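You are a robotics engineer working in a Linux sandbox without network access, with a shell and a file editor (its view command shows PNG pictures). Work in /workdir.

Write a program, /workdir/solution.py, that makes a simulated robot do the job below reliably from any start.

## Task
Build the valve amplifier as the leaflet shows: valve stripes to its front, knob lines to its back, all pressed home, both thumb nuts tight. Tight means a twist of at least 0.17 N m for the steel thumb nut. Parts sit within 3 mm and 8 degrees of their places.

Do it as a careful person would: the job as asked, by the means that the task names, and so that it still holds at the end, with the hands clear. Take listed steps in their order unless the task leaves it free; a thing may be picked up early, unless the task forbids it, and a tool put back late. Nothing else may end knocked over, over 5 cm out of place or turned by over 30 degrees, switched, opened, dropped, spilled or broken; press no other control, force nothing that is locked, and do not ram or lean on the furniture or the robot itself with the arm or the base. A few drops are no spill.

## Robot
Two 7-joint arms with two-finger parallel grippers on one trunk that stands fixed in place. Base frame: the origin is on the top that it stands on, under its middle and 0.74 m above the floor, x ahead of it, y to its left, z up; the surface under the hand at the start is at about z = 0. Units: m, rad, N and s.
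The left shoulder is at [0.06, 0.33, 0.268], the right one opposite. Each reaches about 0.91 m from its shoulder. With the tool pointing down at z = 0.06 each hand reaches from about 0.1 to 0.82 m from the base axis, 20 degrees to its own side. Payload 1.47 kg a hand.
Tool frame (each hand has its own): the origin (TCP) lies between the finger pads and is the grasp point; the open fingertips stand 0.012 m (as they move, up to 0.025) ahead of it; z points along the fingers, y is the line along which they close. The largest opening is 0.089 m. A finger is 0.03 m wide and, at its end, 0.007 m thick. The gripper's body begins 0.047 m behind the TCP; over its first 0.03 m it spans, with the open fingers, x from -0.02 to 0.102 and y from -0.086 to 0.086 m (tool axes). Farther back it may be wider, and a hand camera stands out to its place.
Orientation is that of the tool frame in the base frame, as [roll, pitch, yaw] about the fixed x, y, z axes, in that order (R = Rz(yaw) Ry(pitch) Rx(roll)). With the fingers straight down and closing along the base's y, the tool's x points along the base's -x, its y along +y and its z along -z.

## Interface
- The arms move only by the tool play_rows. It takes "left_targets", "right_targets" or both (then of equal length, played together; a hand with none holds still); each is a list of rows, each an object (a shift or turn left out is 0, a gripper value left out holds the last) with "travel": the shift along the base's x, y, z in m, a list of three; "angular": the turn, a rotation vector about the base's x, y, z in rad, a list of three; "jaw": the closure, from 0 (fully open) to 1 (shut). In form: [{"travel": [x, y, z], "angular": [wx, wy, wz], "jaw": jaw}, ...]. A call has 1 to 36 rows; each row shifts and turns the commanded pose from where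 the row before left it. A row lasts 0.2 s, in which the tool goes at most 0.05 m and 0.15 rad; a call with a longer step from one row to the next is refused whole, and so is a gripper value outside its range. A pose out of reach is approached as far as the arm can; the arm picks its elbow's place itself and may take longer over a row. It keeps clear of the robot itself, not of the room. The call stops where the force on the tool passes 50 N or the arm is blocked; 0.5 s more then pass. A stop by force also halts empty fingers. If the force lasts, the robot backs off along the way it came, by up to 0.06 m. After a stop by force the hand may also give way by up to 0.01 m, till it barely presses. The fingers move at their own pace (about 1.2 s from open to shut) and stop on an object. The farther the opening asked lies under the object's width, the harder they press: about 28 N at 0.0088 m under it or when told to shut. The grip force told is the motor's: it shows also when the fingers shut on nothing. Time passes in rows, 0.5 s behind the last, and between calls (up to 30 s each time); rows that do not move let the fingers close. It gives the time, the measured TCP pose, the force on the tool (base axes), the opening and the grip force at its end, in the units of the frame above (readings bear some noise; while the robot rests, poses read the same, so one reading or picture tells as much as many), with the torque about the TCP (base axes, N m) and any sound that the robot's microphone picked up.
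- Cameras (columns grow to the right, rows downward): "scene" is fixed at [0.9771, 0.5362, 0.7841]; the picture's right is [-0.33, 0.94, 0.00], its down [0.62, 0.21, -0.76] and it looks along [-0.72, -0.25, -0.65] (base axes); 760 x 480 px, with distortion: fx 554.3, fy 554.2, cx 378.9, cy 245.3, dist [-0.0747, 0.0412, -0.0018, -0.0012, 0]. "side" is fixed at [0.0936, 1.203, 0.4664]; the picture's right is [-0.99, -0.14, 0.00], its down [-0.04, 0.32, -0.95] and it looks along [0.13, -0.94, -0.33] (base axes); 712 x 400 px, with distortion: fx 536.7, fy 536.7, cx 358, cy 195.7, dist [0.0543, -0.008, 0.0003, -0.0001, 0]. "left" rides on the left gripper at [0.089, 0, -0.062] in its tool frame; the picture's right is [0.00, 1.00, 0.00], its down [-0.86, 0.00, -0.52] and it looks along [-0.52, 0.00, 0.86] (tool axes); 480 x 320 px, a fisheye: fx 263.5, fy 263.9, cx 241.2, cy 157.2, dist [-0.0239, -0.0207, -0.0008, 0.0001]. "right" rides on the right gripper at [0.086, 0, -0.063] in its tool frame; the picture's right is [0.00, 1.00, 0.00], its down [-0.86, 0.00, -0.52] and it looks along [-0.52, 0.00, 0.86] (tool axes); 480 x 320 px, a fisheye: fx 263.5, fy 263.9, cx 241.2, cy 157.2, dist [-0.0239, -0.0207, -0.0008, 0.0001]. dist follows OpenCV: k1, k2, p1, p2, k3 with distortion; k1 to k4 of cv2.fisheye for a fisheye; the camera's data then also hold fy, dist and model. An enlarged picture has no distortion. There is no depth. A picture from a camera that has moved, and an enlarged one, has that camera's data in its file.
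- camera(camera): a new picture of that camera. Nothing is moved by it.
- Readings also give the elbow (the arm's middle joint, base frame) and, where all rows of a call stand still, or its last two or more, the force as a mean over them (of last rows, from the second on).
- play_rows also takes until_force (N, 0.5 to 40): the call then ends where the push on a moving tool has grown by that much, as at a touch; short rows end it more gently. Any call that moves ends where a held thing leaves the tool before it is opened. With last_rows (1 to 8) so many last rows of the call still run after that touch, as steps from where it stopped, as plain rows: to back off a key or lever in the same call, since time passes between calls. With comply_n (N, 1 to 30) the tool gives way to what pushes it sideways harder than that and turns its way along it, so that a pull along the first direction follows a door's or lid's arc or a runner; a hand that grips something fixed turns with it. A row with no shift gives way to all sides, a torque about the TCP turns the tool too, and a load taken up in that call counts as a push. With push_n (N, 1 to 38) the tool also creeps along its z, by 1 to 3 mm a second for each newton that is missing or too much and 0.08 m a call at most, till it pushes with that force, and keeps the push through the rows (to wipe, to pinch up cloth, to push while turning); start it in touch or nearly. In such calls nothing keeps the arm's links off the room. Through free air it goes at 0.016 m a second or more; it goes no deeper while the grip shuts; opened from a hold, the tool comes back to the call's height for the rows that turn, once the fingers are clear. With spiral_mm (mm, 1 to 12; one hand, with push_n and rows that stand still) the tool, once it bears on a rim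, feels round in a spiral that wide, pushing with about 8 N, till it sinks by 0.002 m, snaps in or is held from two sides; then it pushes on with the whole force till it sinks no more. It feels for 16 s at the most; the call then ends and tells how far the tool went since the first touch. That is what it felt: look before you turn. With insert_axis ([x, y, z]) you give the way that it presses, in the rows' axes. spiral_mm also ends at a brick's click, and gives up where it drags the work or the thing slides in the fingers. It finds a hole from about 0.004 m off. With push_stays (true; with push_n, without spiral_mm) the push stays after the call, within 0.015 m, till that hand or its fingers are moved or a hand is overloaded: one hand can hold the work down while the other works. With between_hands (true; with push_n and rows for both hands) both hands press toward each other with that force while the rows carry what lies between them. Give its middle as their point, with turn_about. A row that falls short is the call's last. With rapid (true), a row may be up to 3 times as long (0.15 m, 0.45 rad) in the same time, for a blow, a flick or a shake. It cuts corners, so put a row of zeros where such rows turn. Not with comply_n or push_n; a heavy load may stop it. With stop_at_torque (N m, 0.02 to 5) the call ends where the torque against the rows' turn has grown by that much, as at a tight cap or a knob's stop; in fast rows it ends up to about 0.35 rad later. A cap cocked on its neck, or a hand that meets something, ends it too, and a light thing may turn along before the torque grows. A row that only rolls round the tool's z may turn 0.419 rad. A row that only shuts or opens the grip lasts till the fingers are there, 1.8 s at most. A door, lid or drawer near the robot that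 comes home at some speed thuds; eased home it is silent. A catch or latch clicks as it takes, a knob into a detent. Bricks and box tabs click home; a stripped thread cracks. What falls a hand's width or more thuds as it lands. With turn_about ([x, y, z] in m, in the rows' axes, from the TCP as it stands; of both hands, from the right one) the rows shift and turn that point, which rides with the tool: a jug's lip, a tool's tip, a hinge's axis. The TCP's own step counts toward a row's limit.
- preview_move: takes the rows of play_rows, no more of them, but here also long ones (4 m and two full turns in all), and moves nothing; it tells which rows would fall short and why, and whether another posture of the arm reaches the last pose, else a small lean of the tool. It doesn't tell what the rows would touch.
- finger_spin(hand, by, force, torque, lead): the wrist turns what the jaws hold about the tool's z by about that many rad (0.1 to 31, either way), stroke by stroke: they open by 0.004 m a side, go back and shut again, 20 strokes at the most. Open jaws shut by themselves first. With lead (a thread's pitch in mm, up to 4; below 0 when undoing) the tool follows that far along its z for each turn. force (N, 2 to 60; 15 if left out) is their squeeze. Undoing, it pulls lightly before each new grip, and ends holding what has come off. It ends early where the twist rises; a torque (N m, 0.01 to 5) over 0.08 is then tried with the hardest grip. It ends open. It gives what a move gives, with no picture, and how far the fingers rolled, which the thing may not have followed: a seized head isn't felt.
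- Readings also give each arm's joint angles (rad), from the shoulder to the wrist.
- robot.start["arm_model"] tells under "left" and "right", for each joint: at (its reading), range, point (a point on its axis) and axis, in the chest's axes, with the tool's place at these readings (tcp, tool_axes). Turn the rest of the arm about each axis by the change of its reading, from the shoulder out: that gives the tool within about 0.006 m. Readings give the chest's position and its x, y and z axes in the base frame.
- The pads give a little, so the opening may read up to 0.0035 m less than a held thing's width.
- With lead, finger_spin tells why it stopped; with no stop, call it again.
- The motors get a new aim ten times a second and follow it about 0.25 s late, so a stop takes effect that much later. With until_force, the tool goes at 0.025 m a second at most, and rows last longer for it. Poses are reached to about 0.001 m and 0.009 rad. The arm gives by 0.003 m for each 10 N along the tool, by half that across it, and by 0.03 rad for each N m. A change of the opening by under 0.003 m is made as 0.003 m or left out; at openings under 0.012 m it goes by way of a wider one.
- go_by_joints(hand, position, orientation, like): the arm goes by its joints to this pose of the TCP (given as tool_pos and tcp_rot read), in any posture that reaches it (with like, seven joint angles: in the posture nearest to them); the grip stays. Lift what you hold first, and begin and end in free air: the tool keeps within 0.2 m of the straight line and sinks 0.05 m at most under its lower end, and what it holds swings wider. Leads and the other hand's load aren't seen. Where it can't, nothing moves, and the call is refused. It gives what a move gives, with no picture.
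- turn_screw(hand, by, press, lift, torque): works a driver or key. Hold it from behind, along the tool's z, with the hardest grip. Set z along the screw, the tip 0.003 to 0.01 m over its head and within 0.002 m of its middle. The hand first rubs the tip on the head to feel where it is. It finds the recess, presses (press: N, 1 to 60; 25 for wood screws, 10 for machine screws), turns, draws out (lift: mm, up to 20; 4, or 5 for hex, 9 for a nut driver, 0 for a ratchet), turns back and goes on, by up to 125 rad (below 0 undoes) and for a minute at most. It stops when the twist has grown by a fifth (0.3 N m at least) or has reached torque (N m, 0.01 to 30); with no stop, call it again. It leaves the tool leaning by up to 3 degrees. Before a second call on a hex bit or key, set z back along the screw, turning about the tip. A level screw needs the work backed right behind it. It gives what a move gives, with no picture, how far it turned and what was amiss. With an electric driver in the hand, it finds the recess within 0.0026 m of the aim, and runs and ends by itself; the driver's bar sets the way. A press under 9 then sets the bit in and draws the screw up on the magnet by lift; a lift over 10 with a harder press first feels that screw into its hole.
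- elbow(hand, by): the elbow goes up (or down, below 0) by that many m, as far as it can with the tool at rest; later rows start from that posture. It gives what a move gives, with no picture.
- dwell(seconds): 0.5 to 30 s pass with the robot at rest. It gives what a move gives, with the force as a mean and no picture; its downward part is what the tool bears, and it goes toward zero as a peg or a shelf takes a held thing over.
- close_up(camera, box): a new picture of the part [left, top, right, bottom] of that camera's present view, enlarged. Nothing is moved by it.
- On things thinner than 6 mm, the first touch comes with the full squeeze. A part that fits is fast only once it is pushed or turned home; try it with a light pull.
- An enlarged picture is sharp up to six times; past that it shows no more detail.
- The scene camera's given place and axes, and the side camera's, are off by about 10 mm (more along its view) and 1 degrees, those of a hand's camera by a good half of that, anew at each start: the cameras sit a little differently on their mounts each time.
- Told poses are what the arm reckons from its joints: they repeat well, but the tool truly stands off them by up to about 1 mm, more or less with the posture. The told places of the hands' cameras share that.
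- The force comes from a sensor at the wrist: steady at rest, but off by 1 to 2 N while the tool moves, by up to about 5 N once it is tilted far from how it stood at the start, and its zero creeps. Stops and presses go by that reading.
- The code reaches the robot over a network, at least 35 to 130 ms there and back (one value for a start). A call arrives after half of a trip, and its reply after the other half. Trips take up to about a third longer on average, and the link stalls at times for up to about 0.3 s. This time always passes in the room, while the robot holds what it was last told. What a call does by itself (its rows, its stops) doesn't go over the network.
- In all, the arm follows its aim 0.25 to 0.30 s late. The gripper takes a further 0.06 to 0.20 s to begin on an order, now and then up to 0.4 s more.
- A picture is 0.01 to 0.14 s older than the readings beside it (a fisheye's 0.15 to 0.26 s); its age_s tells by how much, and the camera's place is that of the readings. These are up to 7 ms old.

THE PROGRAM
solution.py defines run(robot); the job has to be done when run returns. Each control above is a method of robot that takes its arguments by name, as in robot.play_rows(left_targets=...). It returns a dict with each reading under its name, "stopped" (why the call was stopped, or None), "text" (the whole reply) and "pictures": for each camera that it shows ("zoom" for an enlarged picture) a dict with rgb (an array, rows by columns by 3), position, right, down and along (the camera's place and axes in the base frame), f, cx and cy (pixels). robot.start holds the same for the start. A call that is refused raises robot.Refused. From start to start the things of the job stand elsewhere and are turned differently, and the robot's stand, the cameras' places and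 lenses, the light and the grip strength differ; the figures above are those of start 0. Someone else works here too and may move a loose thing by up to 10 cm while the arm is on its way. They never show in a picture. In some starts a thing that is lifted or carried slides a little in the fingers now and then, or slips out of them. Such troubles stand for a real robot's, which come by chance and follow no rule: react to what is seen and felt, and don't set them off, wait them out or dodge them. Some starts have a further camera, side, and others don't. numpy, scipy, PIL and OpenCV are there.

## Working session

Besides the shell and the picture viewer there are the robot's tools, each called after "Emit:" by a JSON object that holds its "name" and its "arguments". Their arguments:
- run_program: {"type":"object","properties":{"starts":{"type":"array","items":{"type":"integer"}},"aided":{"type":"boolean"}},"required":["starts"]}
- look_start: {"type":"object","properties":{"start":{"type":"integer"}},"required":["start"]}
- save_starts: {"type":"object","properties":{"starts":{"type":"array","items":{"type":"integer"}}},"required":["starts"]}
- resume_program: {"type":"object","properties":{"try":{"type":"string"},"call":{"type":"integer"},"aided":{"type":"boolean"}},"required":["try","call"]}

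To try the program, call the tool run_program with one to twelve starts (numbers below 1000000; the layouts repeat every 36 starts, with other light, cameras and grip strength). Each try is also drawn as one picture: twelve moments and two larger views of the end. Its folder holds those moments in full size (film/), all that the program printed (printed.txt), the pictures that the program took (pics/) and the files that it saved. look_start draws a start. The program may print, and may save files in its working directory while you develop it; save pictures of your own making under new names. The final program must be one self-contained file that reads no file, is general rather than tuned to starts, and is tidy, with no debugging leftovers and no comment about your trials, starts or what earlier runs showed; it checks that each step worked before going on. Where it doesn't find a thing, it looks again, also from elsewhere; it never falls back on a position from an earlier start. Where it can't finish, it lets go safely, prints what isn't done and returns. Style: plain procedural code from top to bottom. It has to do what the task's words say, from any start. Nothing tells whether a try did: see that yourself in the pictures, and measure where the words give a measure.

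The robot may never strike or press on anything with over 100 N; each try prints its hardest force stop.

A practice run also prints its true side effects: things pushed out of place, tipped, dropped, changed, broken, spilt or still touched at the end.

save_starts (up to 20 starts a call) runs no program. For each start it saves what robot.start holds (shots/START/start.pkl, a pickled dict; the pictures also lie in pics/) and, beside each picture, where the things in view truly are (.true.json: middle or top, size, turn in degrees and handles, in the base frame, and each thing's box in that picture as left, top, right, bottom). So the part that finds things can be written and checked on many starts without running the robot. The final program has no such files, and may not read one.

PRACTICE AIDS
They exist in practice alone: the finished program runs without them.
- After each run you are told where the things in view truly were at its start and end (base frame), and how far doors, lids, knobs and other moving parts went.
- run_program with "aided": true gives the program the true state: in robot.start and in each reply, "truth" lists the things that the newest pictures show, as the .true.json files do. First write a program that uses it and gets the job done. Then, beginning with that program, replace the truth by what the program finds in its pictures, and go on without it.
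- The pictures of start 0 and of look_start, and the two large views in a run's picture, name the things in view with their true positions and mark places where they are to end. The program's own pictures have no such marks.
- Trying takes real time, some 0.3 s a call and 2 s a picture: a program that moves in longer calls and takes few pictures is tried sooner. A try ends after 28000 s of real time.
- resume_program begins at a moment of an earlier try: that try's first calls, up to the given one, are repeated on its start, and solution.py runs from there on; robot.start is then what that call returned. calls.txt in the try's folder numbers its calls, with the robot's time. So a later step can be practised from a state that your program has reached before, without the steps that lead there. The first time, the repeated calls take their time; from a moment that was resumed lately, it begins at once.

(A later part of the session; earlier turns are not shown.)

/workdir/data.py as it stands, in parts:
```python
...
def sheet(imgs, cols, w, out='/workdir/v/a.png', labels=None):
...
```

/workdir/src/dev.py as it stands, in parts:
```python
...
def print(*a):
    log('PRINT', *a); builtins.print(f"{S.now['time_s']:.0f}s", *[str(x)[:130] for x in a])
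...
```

View /workdir/v/a.png

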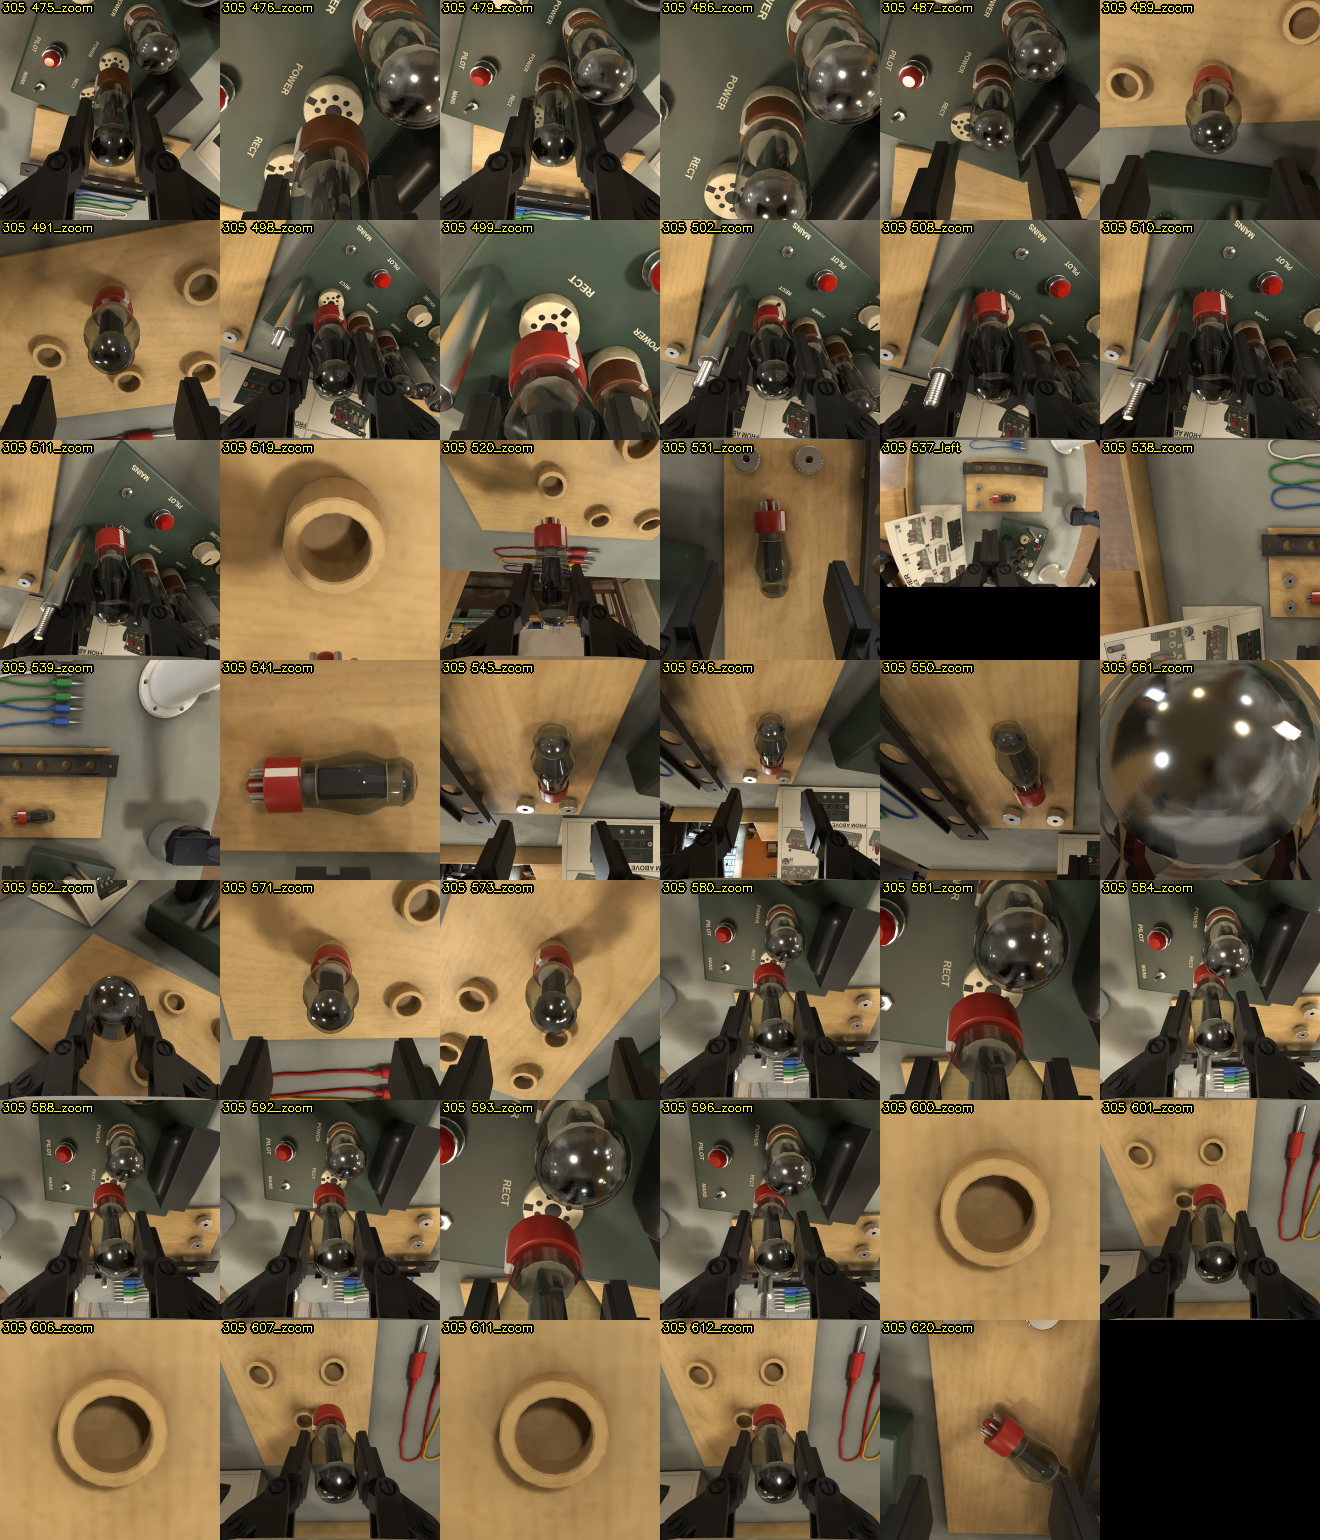

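```bash
cd /workdir; python - <<'E'
import cv2
from data import sheet
ns=[491,498,499,502,573,580,581,584,588]
I=[cv2.imread(f'runs/035_start305/pics/{n}_zoom.png')[...,::-1] for n in ns]
print([i.shape for i in I])
sheet(I,3,460,labels=[str(n) for n in ns])
E
cat src/b_vision.py; cat src/c_shapes.py; cat off.py; cat src/dev.py
```

```text
[(480, 480, 3), (480, 480, 3), (480, 480, 3), (480, 480, 3), (480, 480, 3), (480, 480, 3), (480, 480, 3), (480, 480, 3), (480, 480, 3)]


# ---------------------------------------------------------------- outlines
# An outline is an array of short strokes, each a point on an edge and a second one just along it.

def strokes(points, directions):
    return np.stack([points, points + 1e-4 * unit(directions)], -2)


def ring(x, y, z, radius, step=0.0008):
    angles = np.linspace(0, 2 * np.pi, max(10, int(2 * np.pi * radius / step)), endpoint=False)
    out = np.c_[np.cos(angles), np.sin(angles), 0 * angles]
    return strokes(np.array([x, y, z]) + radius * out, np.cross(UP, out))


def line(a, b, step=0.0015):
    a, b = np.array(a), np.array(b)
    count = int(np.linalg.norm(b - a) / step) + 1
    return strokes(a + np.outer((np.arange(count) + 0.5) / count, b - a), b - a)


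def frame_lines(x0, x1, y0, y1, z, step=0.0015):
    corners = [(x0, y0, z), (x1, y0, z), (x1, y1, z), (x0, y1, z)]
    return np.vstack([line(corners[k - 1], corners[k], step) for k in range(4)])


def lathe(profile):
    """Points and normals on a grid over a turned surface, given as (z, r) from the foot up."""
    corners = np.array(profile)
    rows = []
    for a, b in zip(corners[:-1], corners[1:]):
        normal = unit(np.array([a[1] - b[1], b[0] - a[0]]))
        rows += [np.r_[point, normal] for point in np.linspace(a, b, int(np.linalg.norm(b - a) / 0.001) + 2)]
    z, r, up, out = np.array(rows).T[..., None, None]
    angles = np.linspace(0, 2 * np.pi, 72, endpoint=False)
    radial = np.c_[np.cos(angles), np.sin(angles), 0 * angles]
    return r * radial + z * UP, out * radial + up * UP


def silhouette(surface, eye):
    points, normals = surface
    facing = ((eye - points) * normals).sum(-1)
    found = []
    for axis in (0, 1):
        beyond = np.roll(facing, -1, axis)
        crossing = facing * beyond < 0
        crossing[-1] &= axis == 1
        share = (facing[crossing] / (facing - beyond)[crossing])[:, None]
        p, n = (v[crossing] + share * (np.roll(v, -1, axis)[crossing] - v[crossing]) for v in surface)
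        found.append(strokes(p, np.cross(n, eye - p)))
    return np.vstack(found)


def outline(kind, eye):
    """The edges of a thing that show from a point, in the thing's own frame."""
    edges = EDGES[kind]
    if kind not in PROFILES:
        return edges
    edges = np.vstack([edges] + [silhouette(surface, eye) for surface in SURFACES[kind]])
    edges = edges[np.hypot(edges[:, 0, 0], edges[:, 0, 1]) > 0.002]
    ray = edges[:, :1] + unit(eye - edges[:, :1]) * np.array([1, 2, 4, 7, 11, 16, 22, 29, 36, 43, 50])[:, None] * 1e-3
    z, r = np.array(PROFILES[kind]).T
    inside = np.hypot(ray[..., 0], ray[..., 1]) < np.interp(ray[..., 2], z, r, 0, 0) - 0.0003
    return edges[~inside.any(1)]


def in_frame(view, points, border=3):
    uv = project(view, points)
    return ((uv > border) & (uv < np.array(view["rgb"].shape[1::-1]) - 1 - border)).all(-1)


def hidden(view, points):
    """Which points lie behind the view's screens, each a frame with boxes in it."""
    mask = np.zeros(len(points), bool)
    for frame, boxes in view["screens"]:
        start = local(frame, points)
        ray = local(frame, view["at"]) - start + 1e-9
        for low, high in boxes:
            a, b = (low - start) / ray, (high - start) / ray
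            mask |= np.maximum(np.minimum(a, b).max(1), 0) < np.minimum(np.maximum(a, b).min(1), 1)
    return mask


def screened(view, but=None):
    """The view with the known things as screens that hide what lies behind them."""
    near = [t for t in known_things() if t is not but
            and (t["kind"] not in TURNED or in_frame(view, middle(t), -0.06 / pixel_size(view, t["p"])))]
    return dict(view, screens=view["screens"] + [(t, BOXES[t["kind"]]) for t in near])


def thinned(view, part, spacing):
    """The part's outline with a stroke every few pixels, in no order."""
    edges = outline(part["kind"], local(part, view["at"]))
    edges = edges[np.random.default_rng(0).permutation(len(edges))]
    cells = (project(view, place_of(part, edges[:, 0])) // spacing) @ [1, 10000]
    return edges[np.sort(np.unique(cells, return_index=True)[1])]


def visible_edges(view, part):
    edges = thinned(view, part, 4.0)
    edges = edges[in_frame(view, place_of(part, edges[:, 0]))]
    return edges[~hidden(view, place_of(part, edges[:, 0]))]


# ---------------------------------------------------------------- fitting outlines to pictures

UNSEEN = dict(score=0.0, proof=0.0, evidence=0.0)


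def edge_field(view):
    """For each pixel the doubled direction across its edge, as long as the edge is clear (0 to 1)."""
    cache = view["cache"]
    if "field" not in cache:
        image = cv2.GaussianBlur(view["rgb"].astype(np.float32), (0, 0), 1.0)
        gx, gy = cv2.Sobel(image, -1, 1, 0) / 8, cv2.Sobel(image, -1, 0, 1) / 8
        doubled = np.dstack([(gx * gx - gy * gy).sum(2), (2 * gx * gy).sum(2)])
        doubled = cv2.GaussianBlur(doubled, (0, 0), 0.6)
        energy = np.linalg.norm(doubled, axis=2)
        slope = np.sqrt(energy)
        ridge = np.maximum(slope - 0.8 * cv2.GaussianBlur(slope, (0, 0), 3), 0)
        floor = 1.2 * np.quantile(slope, 0.3) + 0.004 * image.mean(2)
        clarity = ridge / (cv2.dilate(ridge, np.ones((3, 3))) + floor)
        cache["field"] = doubled * (clarity / (energy + 1e-9))[..., None]
    return cache["field"]


def pixels_at(image, uv):
    uv = uv.astype(np.float32)
    return cv2.remap(image, uv[..., 0], uv[..., 1], cv2.INTER_LINEAR, borderMode=cv2.BORDER_REPLICATE)


def in_picture(view, part, edges):
    """Where strokes fall in a picture, and the directions across them."""
    uv = project(view, place_of(part, edges))
    along = unit(uv[:, 1] - uv[:, 0])
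    return uv[:, 0], np.c_[-along[:, 1], along[:, 0]]


def responses(view, uv, across, offsets):
    """How clearly an edge runs the way of each stroke, at offsets across it."""
    field = pixels_at(edge_field(view), uv[:, None] + offsets[:, None] * across[:, None])
    doubled = np.c_[across[:, 0] ** 2 - across[:, 1] ** 2, 2 * across[:, 0] * across[:, 1]]
    return np.maximum(3 * (field * doubled[:, None]).sum(2) - 2 * np.linalg.norm(field, axis=2), 0)


def pixel_size(view, p):
    return np.linalg.norm(p - view["at"]) / view["f"]


def refine(scene, spread, reach):
    """Finds the parameters that draw outlines onto edges; scene(x) lists the (view, thing) pairs."""
    spread = np.array(spread, float)
    x = np.zeros(len(spread))
    for round_ in range(12):
        pairs = scene(x * spread)
        nudged = [scene((x + 1e-3 * e) * spread) for e in np.eye(len(x))]
        if round_ % 4 == 0:
            outlines = [visible_edges(view, part) for view, part in pairs]
        normal, pull = np.eye(len(x)), -x
        for k, ((view, part), edges) in enumerate(zip(pairs, outlines)):
            if len(edges) < 8:
                continue
            uv, across = in_picture(view, part, edges)
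            width = np.clip(reach * 0.75 ** round_ / pixel_size(view, part["p"]), 1.3, 20)
            offsets = np.arange(-int(2.5 * width), int(2.5 * width) + 1.0)
            votes = responses(view, uv, across, offsets) ** 2 * np.exp(-0.5 * (offsets / width) ** 2)
            total = votes.sum(1) + 1e-6
            weight = total / (total + 0.4) / (1.5 * width) ** 2
            slopes = np.array([((project(n[k][0], place_of(n[k][1], edges[:, 0])) - uv) * across).sum(1)
                               for n in nudged]) / 1e-3
            normal += (slopes * weight) @ slopes.T
            pull += (slopes * weight) @ (votes @ offsets / total) * 1.3
        x = x + np.linalg.solve(normal, pull)
    return x * spread


def agreement(view, part):
    """How the picture bears the outline out: on average (score), in its weakest direction (proof) and in sum."""
    edges = visible_edges(view, part)
    if len(edges) < 20:
        return UNSEEN
    uv, across = in_picture(view, part, edges)
    slack = max(1.0, 0.0003 / pixel_size(view, part["p"]))
    borne = responses(view, uv, across, np.linspace(-slack, slack, 5)).max(1)
    weights = np.array([(across @ compass(a)[:2]) ** 6 for a in np.arange(6) * np.pi / 6])
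    in_view = min(1.0, len(edges) / len(thinned(view, part, 4.0)) / 0.7)
    proof = in_view * (weights @ borne / (weights.sum(1) + 1)).min()
    return dict(score=borne.mean(), proof=proof, evidence=(borne - 0.2).sum())


def shifted(part, shift, rotation=(0, 0, 0)):
    """The part moved, and turned about its middle."""
    R = turn(rotation)
    pivot = middle(part)
    return dict(part, p=pivot + R @ (part["p"] - pivot) + shift, R=R @ part["R"])


def likeness_maps(view, slack):
    """For eight directions: how much more than others it has an edge within slack pixels."""
    cache = view["cache"]
    if slack not in cache:
        field = cv2.GaussianBlur(edge_field(view), (0, 0), 0.8)
        length = np.linalg.norm(field, axis=2)
        disc = cv2.getStructuringElement(cv2.MORPH_ELLIPSE, (2 * slack + 1, 2 * slack + 1))
        maps = np.array([cv2.dilate(np.maximum(2 * field @ compass(a)[:2].astype(np.float32) - length, 0), disc)
                         for a in np.arange(8) * np.pi / 4])
        maps = np.array([cv2.GaussianBlur(m, (0, 0), 0.6 * slack) for m in maps - maps.mean(0)])
        maps[:, [0, -1]] = maps[:, :, [0, -1]] = 0
        cache[slack] = maps
    return cache[slack]


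def sheen_maps(view):
    """For eight directions: where something grey shades across it, as a metal tube does."""
    cache = view["cache"]
    if "sheen" not in cache:
        image = cv2.GaussianBlur(view["rgb"].astype(np.float32), (0, 0), 1.5) + 4
        grey = np.log(image.mean(2))
        gx, gy = cv2.Sobel(grey, -1, 1, 0) / 8, cv2.Sobel(grey, -1, 0, 1) / 8
        neutral = image.min(2) > 0.58 * image.max(2)
        field = np.dstack([gx * gx - gy * gy, 2 * gx * gy]) / (gx * gx + gy * gy + 0.015 ** 2)[..., None]
        maps = np.array([np.where(neutral, field @ compass(a)[:2].astype(np.float32), -0.5)
                         for a in np.arange(8) * np.pi / 4], np.float32)
        maps[:, [0, -1]] = maps[:, :, [0, -1]] = 0
        cache["sheen"] = maps
    return cache["sheen"]


def standout_maps(view):
    """Where the colour differs from that of the wider surroundings; the same for all directions."""
    cache = view["cache"]
    if "standout" not in cache:
        small = cv2.medianBlur(cv2.resize(view["rgb"], None, fx=0.25, fy=0.25, interpolation=cv2.INTER_AREA), 31)
        ground = cv2.resize(small, view["rgb"].shape[1::-1]).astype(np.float32)
        ratio = np.log((cv2.GaussianBlur(view["rgb"].astype(np.float32), (0, 0), 1.5) + 10) / (ground + 10))
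        cache["standout"] = np.tile(np.tanh(3 * np.ptp(ratio, axis=2) + 1.5 * abs(ratio.mean(2))) ** 2, (8, 1, 1))
    return cache["standout"]


def lightness_maps(view):
    """Where the picture is lighter (up to 1) or darker (down to -1) than close by; the same for all directions."""
    cache = view["cache"]
    if "lightness" not in cache:
        grey = np.log(view["rgb"].mean(2, np.float32) + 8)
        contrast = np.tanh(3 * (cv2.GaussianBlur(grey, (0, 0), 3) - cv2.GaussianBlur(grey, (0, 0), 14)))
        cache["lightness"] = np.tile(np.pad(contrast[1:-1, 1:-1], 1), (8, 1, 1))
    return cache["lightness"]


def novelty_maps(view):
    """Where the table looks different from an earlier picture taken from the same place."""
    cache = view["cache"]
    if "novelty" not in cache:
        earlier = retrimmed(view["earlier"], S.trim[view["hand"]])
        corners = grid(0.1, 0.2) + np.r_[view["at"][:2], 0.005]
        warp = cv2.getPerspectiveTransform(*(project(v, corners).astype(np.float32) for v in (earlier, view)))
        before = cv2.warpPerspective(earlier["rgb"], warp, view["rgb"].shape[1::-1], borderMode=cv2.BORDER_REPLICATE)
        now, then = (cv2.GaussianBlur(image.astype(np.float32), (0, 0), 2.0) + 10 for image in (view["rgb"], before))
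        change = np.log(now / then)
        change -= np.median(change, (0, 1))
        cache["novelty"] = np.tile(np.tanh(4 * abs(change).max(2)) ** 2, (8, 1, 1))
    return cache["novelty"]


def likeness(view, part, edges, shifts, maps):
    """How well the part's strokes lie on what the maps show, after each of the shifts."""
    if len(edges) < 12:
        return np.zeros(len(shifts))
    across = in_picture(view, part, edges)[1]
    height, width = maps.shape[1:]
    direction = np.round(heading(across.T) * 8 / np.pi).astype(int) % 8
    uv = project(view, place_of(part, edges[:, 0]).astype(np.float32) + shifts[:, None].astype(np.float32)) + 0.5
    u, v = np.clip(uv[..., 0], 0, width - 1).astype(int), np.clip(uv[..., 1], 0, height - 1).astype(int)
    return maps.take((direction * height + v) * width + u).mean(1)


def grid(reach, step, axes=np.eye(3)[:2]):
    ticks = np.arange(-reach, reach + step / 2, step)
    return np.stack(np.meshgrid(ticks, ticks), -1).reshape(-1, 2) @ axes


def peaks(scores, places, count, gap):
    """The indices of the best scores whose places lie apart."""
    scores, found = np.array(scores), []
    while len(found) < count and scores.max(initial=0) > 0:
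        found.append(scores.argmax())
        scores[np.linalg.norm(places - places[found[-1]], axis=1) < gap] = 0
    return found


def fit(view, part, spread, reach, axes=np.eye(3)):
    """Refines a pose; spread tells how far it may be off along and round the three axes."""
    def moved(x):
        return shifted(part, x[:3] @ axes, x[3:] @ axes)
    best = moved(refine(lambda x: [(view, moved(x))], np.maximum(spread, 1e-6), reach))
    return dict(best, **agreement(view, best))


def triangulated(views, part):
    """The pose that fits several pictures at once."""
    x = refine(lambda x: [(view, shifted(part, x[:3], x[3:])) for view in views], [0.005] * 3 + [0.15] * 3, 0.002)
    return shifted(part, x[:3], x[3:])


def locate(view, guesses, reach, spread, tries=3, axes=np.eye(3)):
    """The best fit within reach, along the first two axes, of any of the guessed poses."""
    step = max(reach / 12, 0.0006)
    shifts = grid(reach, step, axes[:2])
    maps = likeness_maps(view, int(np.clip(round(step / pixel_size(view, guesses[0]["p"])), 2, 8)))
    scores = np.hstack([likeness(view, guess, visible_edges(view, guess)[:120], shifts, maps) for guess in guesses])
    poses = [(guess, shift) for guess in guesses for shift in shifts]
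    places = np.vstack([np.c_[shifts + guess["p"], np.tile(0.02 * guess["R"].ravel(), (len(shifts), 1))]
                        for guess in guesses])
    fits = [fit(view, shifted(*poses[k]), spread, 1.5 * step, axes) for k in peaks(scores, places, tries, 3 * step)]
    return max(fits, key=lambda part: part["score"], default=dict(guesses[0], **UNSEEN))


def track(view, part, spread, reach, others=(), axes=np.eye(3)):
    """The part near where it is expected, unless it shows clearly better farther off."""
    near = fit(view, part, spread, 0.0015, axes)
    far = locate(view, [part, *others], reach, np.r_[np.maximum(spread[:2], 0.002), spread[2:]], 3, axes)
    return far if far["score"] > near["score"] + 0.06 else near


def retrimmed(view, trim):
    at, axes = trimmed(*view["told"], trim)
    return dict(view, at=at, axes=axes)


def solve_trim(sightings, centre):
    """How the camera truly sits on the hand, and where the chassis stands, from its fits in several views."""
    anchors = np.array([[centre + x, y, z] for x in (-0.05, 0.05) for y, z in ((0.01, SOCKET_TOP), (FRONT_ROW, DECK))])
    spread = np.r_[[0.006] * 3, [0.01] * 3, 0.05, 0.05, 0.0005, 0.1, ([0.0004] * 3 + [0.0015] * 3) * len(sightings)]

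    def misfit(scaled):
        x = scaled * spread
        points = place_of(shifted(S.chassis, x[6:9], UP * x[9]), anchors)
        gaps = [project(retrimmed(view, x[:6] + wobble), points) - project(view, place_of(seen, anchors))
                for (view, seen), wobble in zip(sightings, x[10:].reshape(-1, 6))]
        return np.r_[np.ravel(gaps) / 0.4, scaled]

    x = least_squares(misfit, np.zeros(len(spread))).x * spread
    return x[:6], shifted(S.chassis, x[6:9] * [1, 1, 0], UP * x[9])


# ---------------------------------------------------------------- what the things look like

def millimetres(values):
    return np.array(values, float) / 1000


def dome(z, radius, height):
    return [(z + height * np.sin(a), radius * np.cos(a)) for a in np.linspace(0, np.pi / 2, 7)]


def valve_shape(glass, height, getter_radius):
    """A valve's solid profile, rings and glass."""
    getter = height - 8.2
    solid = [(12, 0), (12, 15.9), (31, 15.9), (31, 0), (getter, 0)] + dome(getter, getter_radius, 7.4)
    rings = [(12, 15.9), (31, 15.9), (39.5, 11.3), (height - 17.4, 11.3), (getter, getter_radius)]
    return solid, rings, glass


# Profiles and rings as (z, r) in mm.
TURNED = {
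    "knob": ([(0, 0), (0, 13.4), (3, 13.4), (3.3, 11.4), (17.8, 10.8), (17.8, 0)],
             [(0, 3.2), (0, 13.4), (3, 13.4), (17.8, 10.8)]),
    "cap": ([(0, 0), (0, 10.5), (8.8, 10.5), (8.9, 9.4), (12.3, 8.8), (17.6, 4.9), (17.6, 0)],
            [(0, 5.7), (0, 10.5), (8.8, 10.5), (8.8, 9.4), (17.6, 4.9)]),
    "nut": ([(0, 0), (0, 8.8), (5, 8.8), (5.1, 12.2), (16.5, 12.2), (17, 11.9), (17, 0)],
            [(0, 3.7), (0, 8.8), (4.8, 9.0), (5.1, 11.9), (17, 11.9), (16.7, 3.4)]),
    "shield": ([(0, 0), (0, 19.3), (65.8, 19.3), (65.8, 0)],
               [(0, 17.9), (0, 19.3), (8.7, 19.3), (57.3, 19.3), (65.8, 19.3), (65.8, 17.9)]),
    "stud": ([(0, 0), (0, 2.5), (11.5, 2.5), (11.5, 0)], [(11.5, 2.5)]),
    "short": valve_shape([(31, 14.1)] + dome(61, 14.1, 12.7), 74, 12.5),
    "tall": valve_shape([(31, 14.7)] + dome(77.2, 14.7, 12.5), 90, 12.7),
    "fat": valve_shape([(31, 13.4), (64.5, 19), (79.3, 14)] + dome(85.5, 14, 10.5), 96, 12.1),
}


def chassis_edges():
    edges = [frame_lines(-0.1596, 0.1596, -0.0945, 0.0945, 0.0498, 0.004), ring(PILOT, FRONT_ROW, 0.0547, 0.0113)]
    for x in SOCKETS:
        edges += [ring(x, 0, SOCKET_TOP, 0.00444), ring(x, 0, SOCKET_TOP - 0.0004, 0.01642, 0.0015),
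                  frame_lines(x - 0.002, x + 0.002, -0.016, -0.011, SOCKET_TOP, 0.001)]
        edges += [ring(x + 0.00872 * np.cos(a), 0.00872 * np.sin(a), SOCKET_TOP, 0.00163)
                  for a in np.radians(np.arange(22.5, 360, 45))]
    for x in DIALS:
        for a in np.radians(np.arange(-45, 226, 27)):
            for flank in (-0.0005, 0.0005):
                centre = [x, FRONT_ROW, DECK + 0.0002] + flank * compass(a + np.pi / 2)
                edges.append(line(centre + 0.015 * compass(a), centre + 0.0172 * compass(a), 0.001))
    for x in POSTS:
        edges += [ring(x, 0, 0.155, 0.0055), ring(x, 0, POST_TOP, 0.0025)]
    return np.vstack(edges)


def guard_edges():
    face = 0.0024
    edges = [ring(x, 0, face, 0.0109) for x in SOCKETS] + [ring(x, 0, face, 0.004) for x in POSTS]
    for s in (-1, 1):
        edges += [line([s * 0.16, -0.022, face], [s * 0.16, 0.022, face]),
                  line([-0.13, s * 0.022, 0.0115], [0.13, s * 0.022, 0.0115], 0.003)]
        edges += [line([end * 0.13, s * 0.022, face], [end * 0.16, s * 0.022, face]) for end in (-1, 1)]
    return np.vstack(edges)


def leaflet_edges():
    """Its border and the dark plan in its corner."""
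    return np.vstack([frame_lines(-0.21, 0.21, 0, 0.297, 0, 0.006), frame_lines(0.044, 0.158, 0.011, 0.075, 0, 0.004)])


PROFILES = {kind: millimetres(shape[0]) for kind, shape in TURNED.items()}
SURFACES = {kind: [lathe(millimetres(profile)) for profile in shape[::2]] for kind, shape in TURNED.items()}
EDGES = {kind: np.vstack([ring(0, 0, z, r) for z, r in millimetres(shape[1])]) for kind, shape in TURNED.items()}
EDGES.update(chassis=chassis_edges(), guard=guard_edges(), leaflet=leaflet_edges(),
             cup=np.vstack([ring(0, 0, 0.012, 0.011), ring(0, 0, 0.012, 0.0145)]),
             pointer=frame_lines(-0.0013, 0.0013, 0, 0.0102, 0.0184, 0.0002))


def polar(angles, radius, z):
    return np.stack(np.broadcast_arrays(radius * np.cos(angles), radius * np.sin(angles), z), -1)


def colours_at(view, part, points):
    """The colours at points given in the part's frame."""
    uv = project(view, place_of(part, points.reshape(-1, 1, 3)))
    return pixels_at(view["rgb"].astype(np.float32), uv).reshape(points.shape)


def read_mark(view, part, within=np.pi):
    """The part turned on its axis to where its line or stripe shows, and how clearly that shows."""
    turns = np.radians(np.arange(-180.0, 180))
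    if part["kind"] == "knob":
        along, across = np.meshgrid(np.linspace(3, 8.4, 8), [-2.3, -1.8, -0.8, 0.8, 1.8, 2.3], indexing="ij")
        points = polar(turns[:, None, None] + np.arctan2(along, across), np.hypot(along, across), 18.2)
        values = -np.log(colours_at(view, part, points / 1000).mean(-1) + 8)
        shows = abs(turns) <= within
    else:
        radius, offset = np.meshgrid([14.7, 15.1, 15.5], np.radians([-18, -12, -6, 6, 12, 18]), indexing="ij")
        points = polar(turns[:, None, None] + offset - np.pi / 2, radius, 31.45)
        values = np.log(colours_at(view, part, points / 1000).min(-1) + 15)
        shows = (abs(turns) <= within) & (abs(wrap(turns - np.pi / 2 - heading(local(part, view["at"])))) < 1.6)
    before, inside, after = np.moveaxis(values.reshape(360, -1, 3, 2).mean(-1), -1, 0)
    contrast = (inside - np.maximum(before, after)).mean(1) * shows
    best = contrast.argmax()
    near = np.arange(-12, 13)
    weight = np.maximum(contrast[(best + near) % 360] - contrast[best] / 2, 1e-9)
    R = part["R"] @ turn(UP * (turns[best] + np.radians(weight @ near / weight.sum())))
    if part["kind"] == "knob":
        pointer = fit(view, thing("pointer", part["p"], R), [0.001, 0.001, 0, 0, 0, 0.1], 0.0004, R.T)
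        R = pointer["R"] if pointer["score"] > 0.5 else R
    return dict(part, R=R), contrast[best]


def lacks_knurls(view, nut):
    """Whether a nut's rim faces the camera and yet shows no ridges."""
    eye = local(nut, view["at"])
    spots = polar(heading(eye) + np.linspace(-1, 1, 40)[:, None], 0.0122, np.array([0.008, 0.011, 0.014]))
    ridges = responses(view, *in_picture(view, nut, strokes(spots.reshape(-1, 3), UP)), np.array([-1.0, 0.0, 1.0]))
    return abs(unit(eye)[2]) < 0.55 and ridges.max(1).mean() < 0.18


def tint(view, part, low, high, inner, outer):
    """The usual colour of the part's surface between two heights and two radii."""
    points, normals = (v.reshape(-1, 3) for v in SURFACES[part["kind"]][0])
    facing = (unit(local(part, view["at"]) - points) * normals).sum(1) > 0.3
    z, r = points[:, 2], apart(points, 0)
    points = points[facing & (z >= low) & (z <= high) & (r >= inner) & (r <= outer)]
    return np.median(colours_at(view, part, points[::3]), 0) + 2 if len(points) else np.full(3, np.nan)
"""offline harness: exec the sources, give helpers"""
import sys, time
from data import *
def boot(*files):
    G = sys.modules['__main__'].__dict__
    for f in ('a_core', 'b_vision') + files: exec(compile(open(f'/workdir/src/{f}.py').read(), f, 'exec'), G)
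    src = open('/workdir/src/aided.py').read(); exec(src[:src.index('def absorb')], G)
    G['log'] = print
    return G
class Fake:
    class Refused(Exception): pass
    def __init__(s, run): s.start = start(run)
def draw(view, parts, G=None, col=(0, 255, 0), img=None):
    G = sys.modules['__main__'].__dict__
    img = view['rgb'].copy() if img is None else img
    for p in parts:
        e = G['visible_edges'](view, p)
        if len(e):
            for u, v in G['project'](view, G['place_of'](p, e[:, 0])): img[int(round(v)), int(round(u))] = col
    return img
def prep(v, T=None):
    G = sys.modules['__main__'].__dict__
    v['cache'] = {}
    if 'opening' in v: v['screens'] = [(v['tool'], G['finger_boxes'](v['opening']))]
    return G['retrimmed'](v, T[v['run'], v['hand']]) if T else v
RUNS = [f'015_start{s}' for s in (36, 38, 39, 42, 43, 51, 52, 55, 57, 60, 62, 70)]

RUNS2 = [f'017_start{s}' for s in (72, 74, 75, 77, 78, 88)]
def restore(v):
    S = sys.modules['__main__'].S
    st = v['state']; S.trim = dict(st['trim'])
    for k in ('chassis', 'leaflet', 'loose', 'fitted', 'held', 'vacated', 'calibrated', 'cups'): setattr(S, k, st.get(k, []))
    return prep(v)


# ======== development wrapper ========
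import pickle, sys, time, traceback, builtins, re
_LOG = open('log.txt', 'w')
_PICS = open('pics.pkl', 'wb')
_N = [0]
TRUTH = {}
NAMES = {'cream knob': 'knob', 'red lamp cap': 'cap', 'short valve': 'short', 'tall valve': 'tall', 'fat valve': 'fat', 'valve shield': 'shield', 'valve guard': 'guard', 'steel thumb nut': 'nut', 'amplifier chassis': 'chassis'}
def _true(kind, p):
    out = []
    for t in TRUTH.get('last') or []:
        if NAMES.get(t['name']) == kind:
            c = np.array(t['centre']); out.append((np.linalg.norm(c - p), c, t['yaw'], t['tilt']))
    return min(out, key=lambda a: a[0]) if out else None
def _desc(t):
    if not t or 'kind' not in t: return 'nothing'
    m = middle(t); tilt = np.degrees(np.arccos(np.clip(t['R'][2, 2], -1, 1))); yaw = np.degrees(heading(t['R'][:, 0]))
    s = f"{t['kind']} sc {t.get('score', 0):.2f}/{t.get('proof', 0):.2f} at {m.round(4).tolist()} yaw {yaw:.0f} tilt {tilt:.0f}"
    tr = _true(t['kind'], m)
    if tr:
        e = (m - tr[1]) * 1000 * ([1, 1, 0] if t['kind'] == 'chassis' else 1)
        s += f" ERR {e.round(1).tolist()} yaw {np.degrees(wrap(np.radians(yaw - tr[2]))):.1f} truetilt {tr[3]}"
    return s
def log(*a):
    builtins.print(f"[{S.now['time_s']:.0f}s c{_N[0]}]", *[np.round(x, 4).tolist() if isinstance(x, (np.ndarray, np.floating, float)) else x for x in a], file=_LOG, flush=True)
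def print(*a):
    log('PRINT', *a); builtins.print(f"{S.now['time_s']:.0f}s", *[str(x)[:130] for x in a])
def _stack(skip):
    return [f.name for f in traceback.extract_stack()[:-2] if f.name not in skip + ('run', 'carry_out', 'succeeds', '<module>', '<listcomp>', 'wrapped') and not f.name.startswith('_')]
_act, _snapshot, _run = act, snapshot, run
def act(control, **a):
    _N[0] += 1
    r = _act(control, **a)
    if 'truth' in r: TRUTH['last'] = r['truth']
    if control not in ('camera', 'close_up', 'preview_move'):
        h = a.get('hand') or ('left' if 'left_targets' in a else 'right')
        extra = ' '.join(l for l in r['text'].split('\n') if not l.startswith(('left_', 'right_', 'chest', 'time_s', 'stops so far')) and 'joints allow' not in l)
        extra = re.sub(r'the commanded pose.*|stopped in row \d+ \(\w+ hand\):', '', extra).replace('the force on the tool changed by as much as was asked', 'TOUCH').replace('tool went since the first touch', 'went')
        log(' .', '/'.join(_stack(('play', 'move'))[-2:]), h[0], r[h + '_tool_pos'], 'F', r[h + '_wrist_force'], 'w', r[h + '_gripper_width'], 'q3,4,7', r[h + '_joint angles'][2], r[h + '_joint angles'][3], r[h + '_joint angles'][6], extra[:230])
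    return r
def snapshot(hand, box=None):
    v = _snapshot(hand, box)
    d = dict(v, cache={}, rgb=cv2.imencode('.png', v['rgb'])[1], truth=TRUTH.get('last'), stack=_stack(('zoom', 'close_look')), call=_N[0], time=S.now['time_s'], opening=opening(hand),
             state=dict(trim=dict(S.trim), chassis=S.chassis, leaflet=S.leaflet, loose=S.loose, fitted=S.fitted, held=S.held, vacated=S.vacated, cups=S.cups, calibrated=S.calibrated))
    pickle.dump(d, _PICS); _PICS.flush()
    return v
def _wrap(name, after):
    f = globals()[name]
    def wrapped(*a, **k):
        r = f(*a, **k); after(r, *a); return r
    globals()[name] = wrapped
_wrap('confirmed', lambda r, g, *a: log('CONFIRMED', _desc(r), 'guess %.2f' % g['score']))
_wrap('calibrate', lambda r, h: log('CALIB', h, S.trim[h] * 1000, _desc(S.chassis)))
_wrap('recognise', lambda r, v, g: log('RECOGNISE', g['kind'], 'T' * (not is_upright(g)), '%.2f' % g.get('score', 0), middle(g).round(3), '->', _desc(r)))
_wrap('survey', lambda r: log('STOCK', sorted(t['kind'] + '(T)' * (not is_upright(t)) for t in S.loose), 'leaflet', S.leaflet and S.leaflet['p'], 'cpu', time.process_time()))
_wrap('examine', lambda r, h, p: log('EXAMINE', _desc(p)))
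_wrap('read_mark', lambda r, *a: log('  mark %.2f yaw %.1f' % (r[1], np.degrees(heading(r[0]['R'][:, 0])))))
_wrap('choose_grasp', lambda r, p, s: log('  grasp', r[0], r[1], np.degrees(r[2:4]).round(), r[4]))
_wrap('choose_toppled_hold', lambda r, p: log('  HOLD', r[0], r[1], 'psi %.0f lean %.2f w %.3f'%(np.degrees(r[3]['psi']), r[2], r[3]['width']), 'mid', middle(r[3]).round(3), 'stand %.1f' % release_pose(r[3], np.zeros(3), 0.)[3]))
_wrap('inspect_load', lambda r, h, *a: log('LOAD', _desc(carried(h)), 'in tool', S.held[h]['p'] * 1000))
_wrap('recheck_chassis', lambda r, *a: log('CHASSIS', _desc(r)))
_wrap('inspect_seat', lambda r, h, k, s: log('SEAT', _desc(r), 'MISS', (local(seated(k, s), r['p']) * 1000).round(1), 'skew %.1f' % np.degrees(wrap(heading(r['R'][:, 0]) - heading(S.chassis['R'][:, 0])))))
_wrap('carry_out', lambda r, n, k, s: log('DONE', n, 'snap' * S.snapped))
def run(robot):
    t0 = time.time()
    pickle.dump({k: v for k, v in robot.start.items()}, open('start.pkl', 'wb'))
    try:
        _run(robot)
    finally:
        log('END cpu', time.process_time(), 'real', time.time() - t0)
def _nospin(hand, seat):
    let_go(hand); inspect_seat(hand, 'nut', seat)
```

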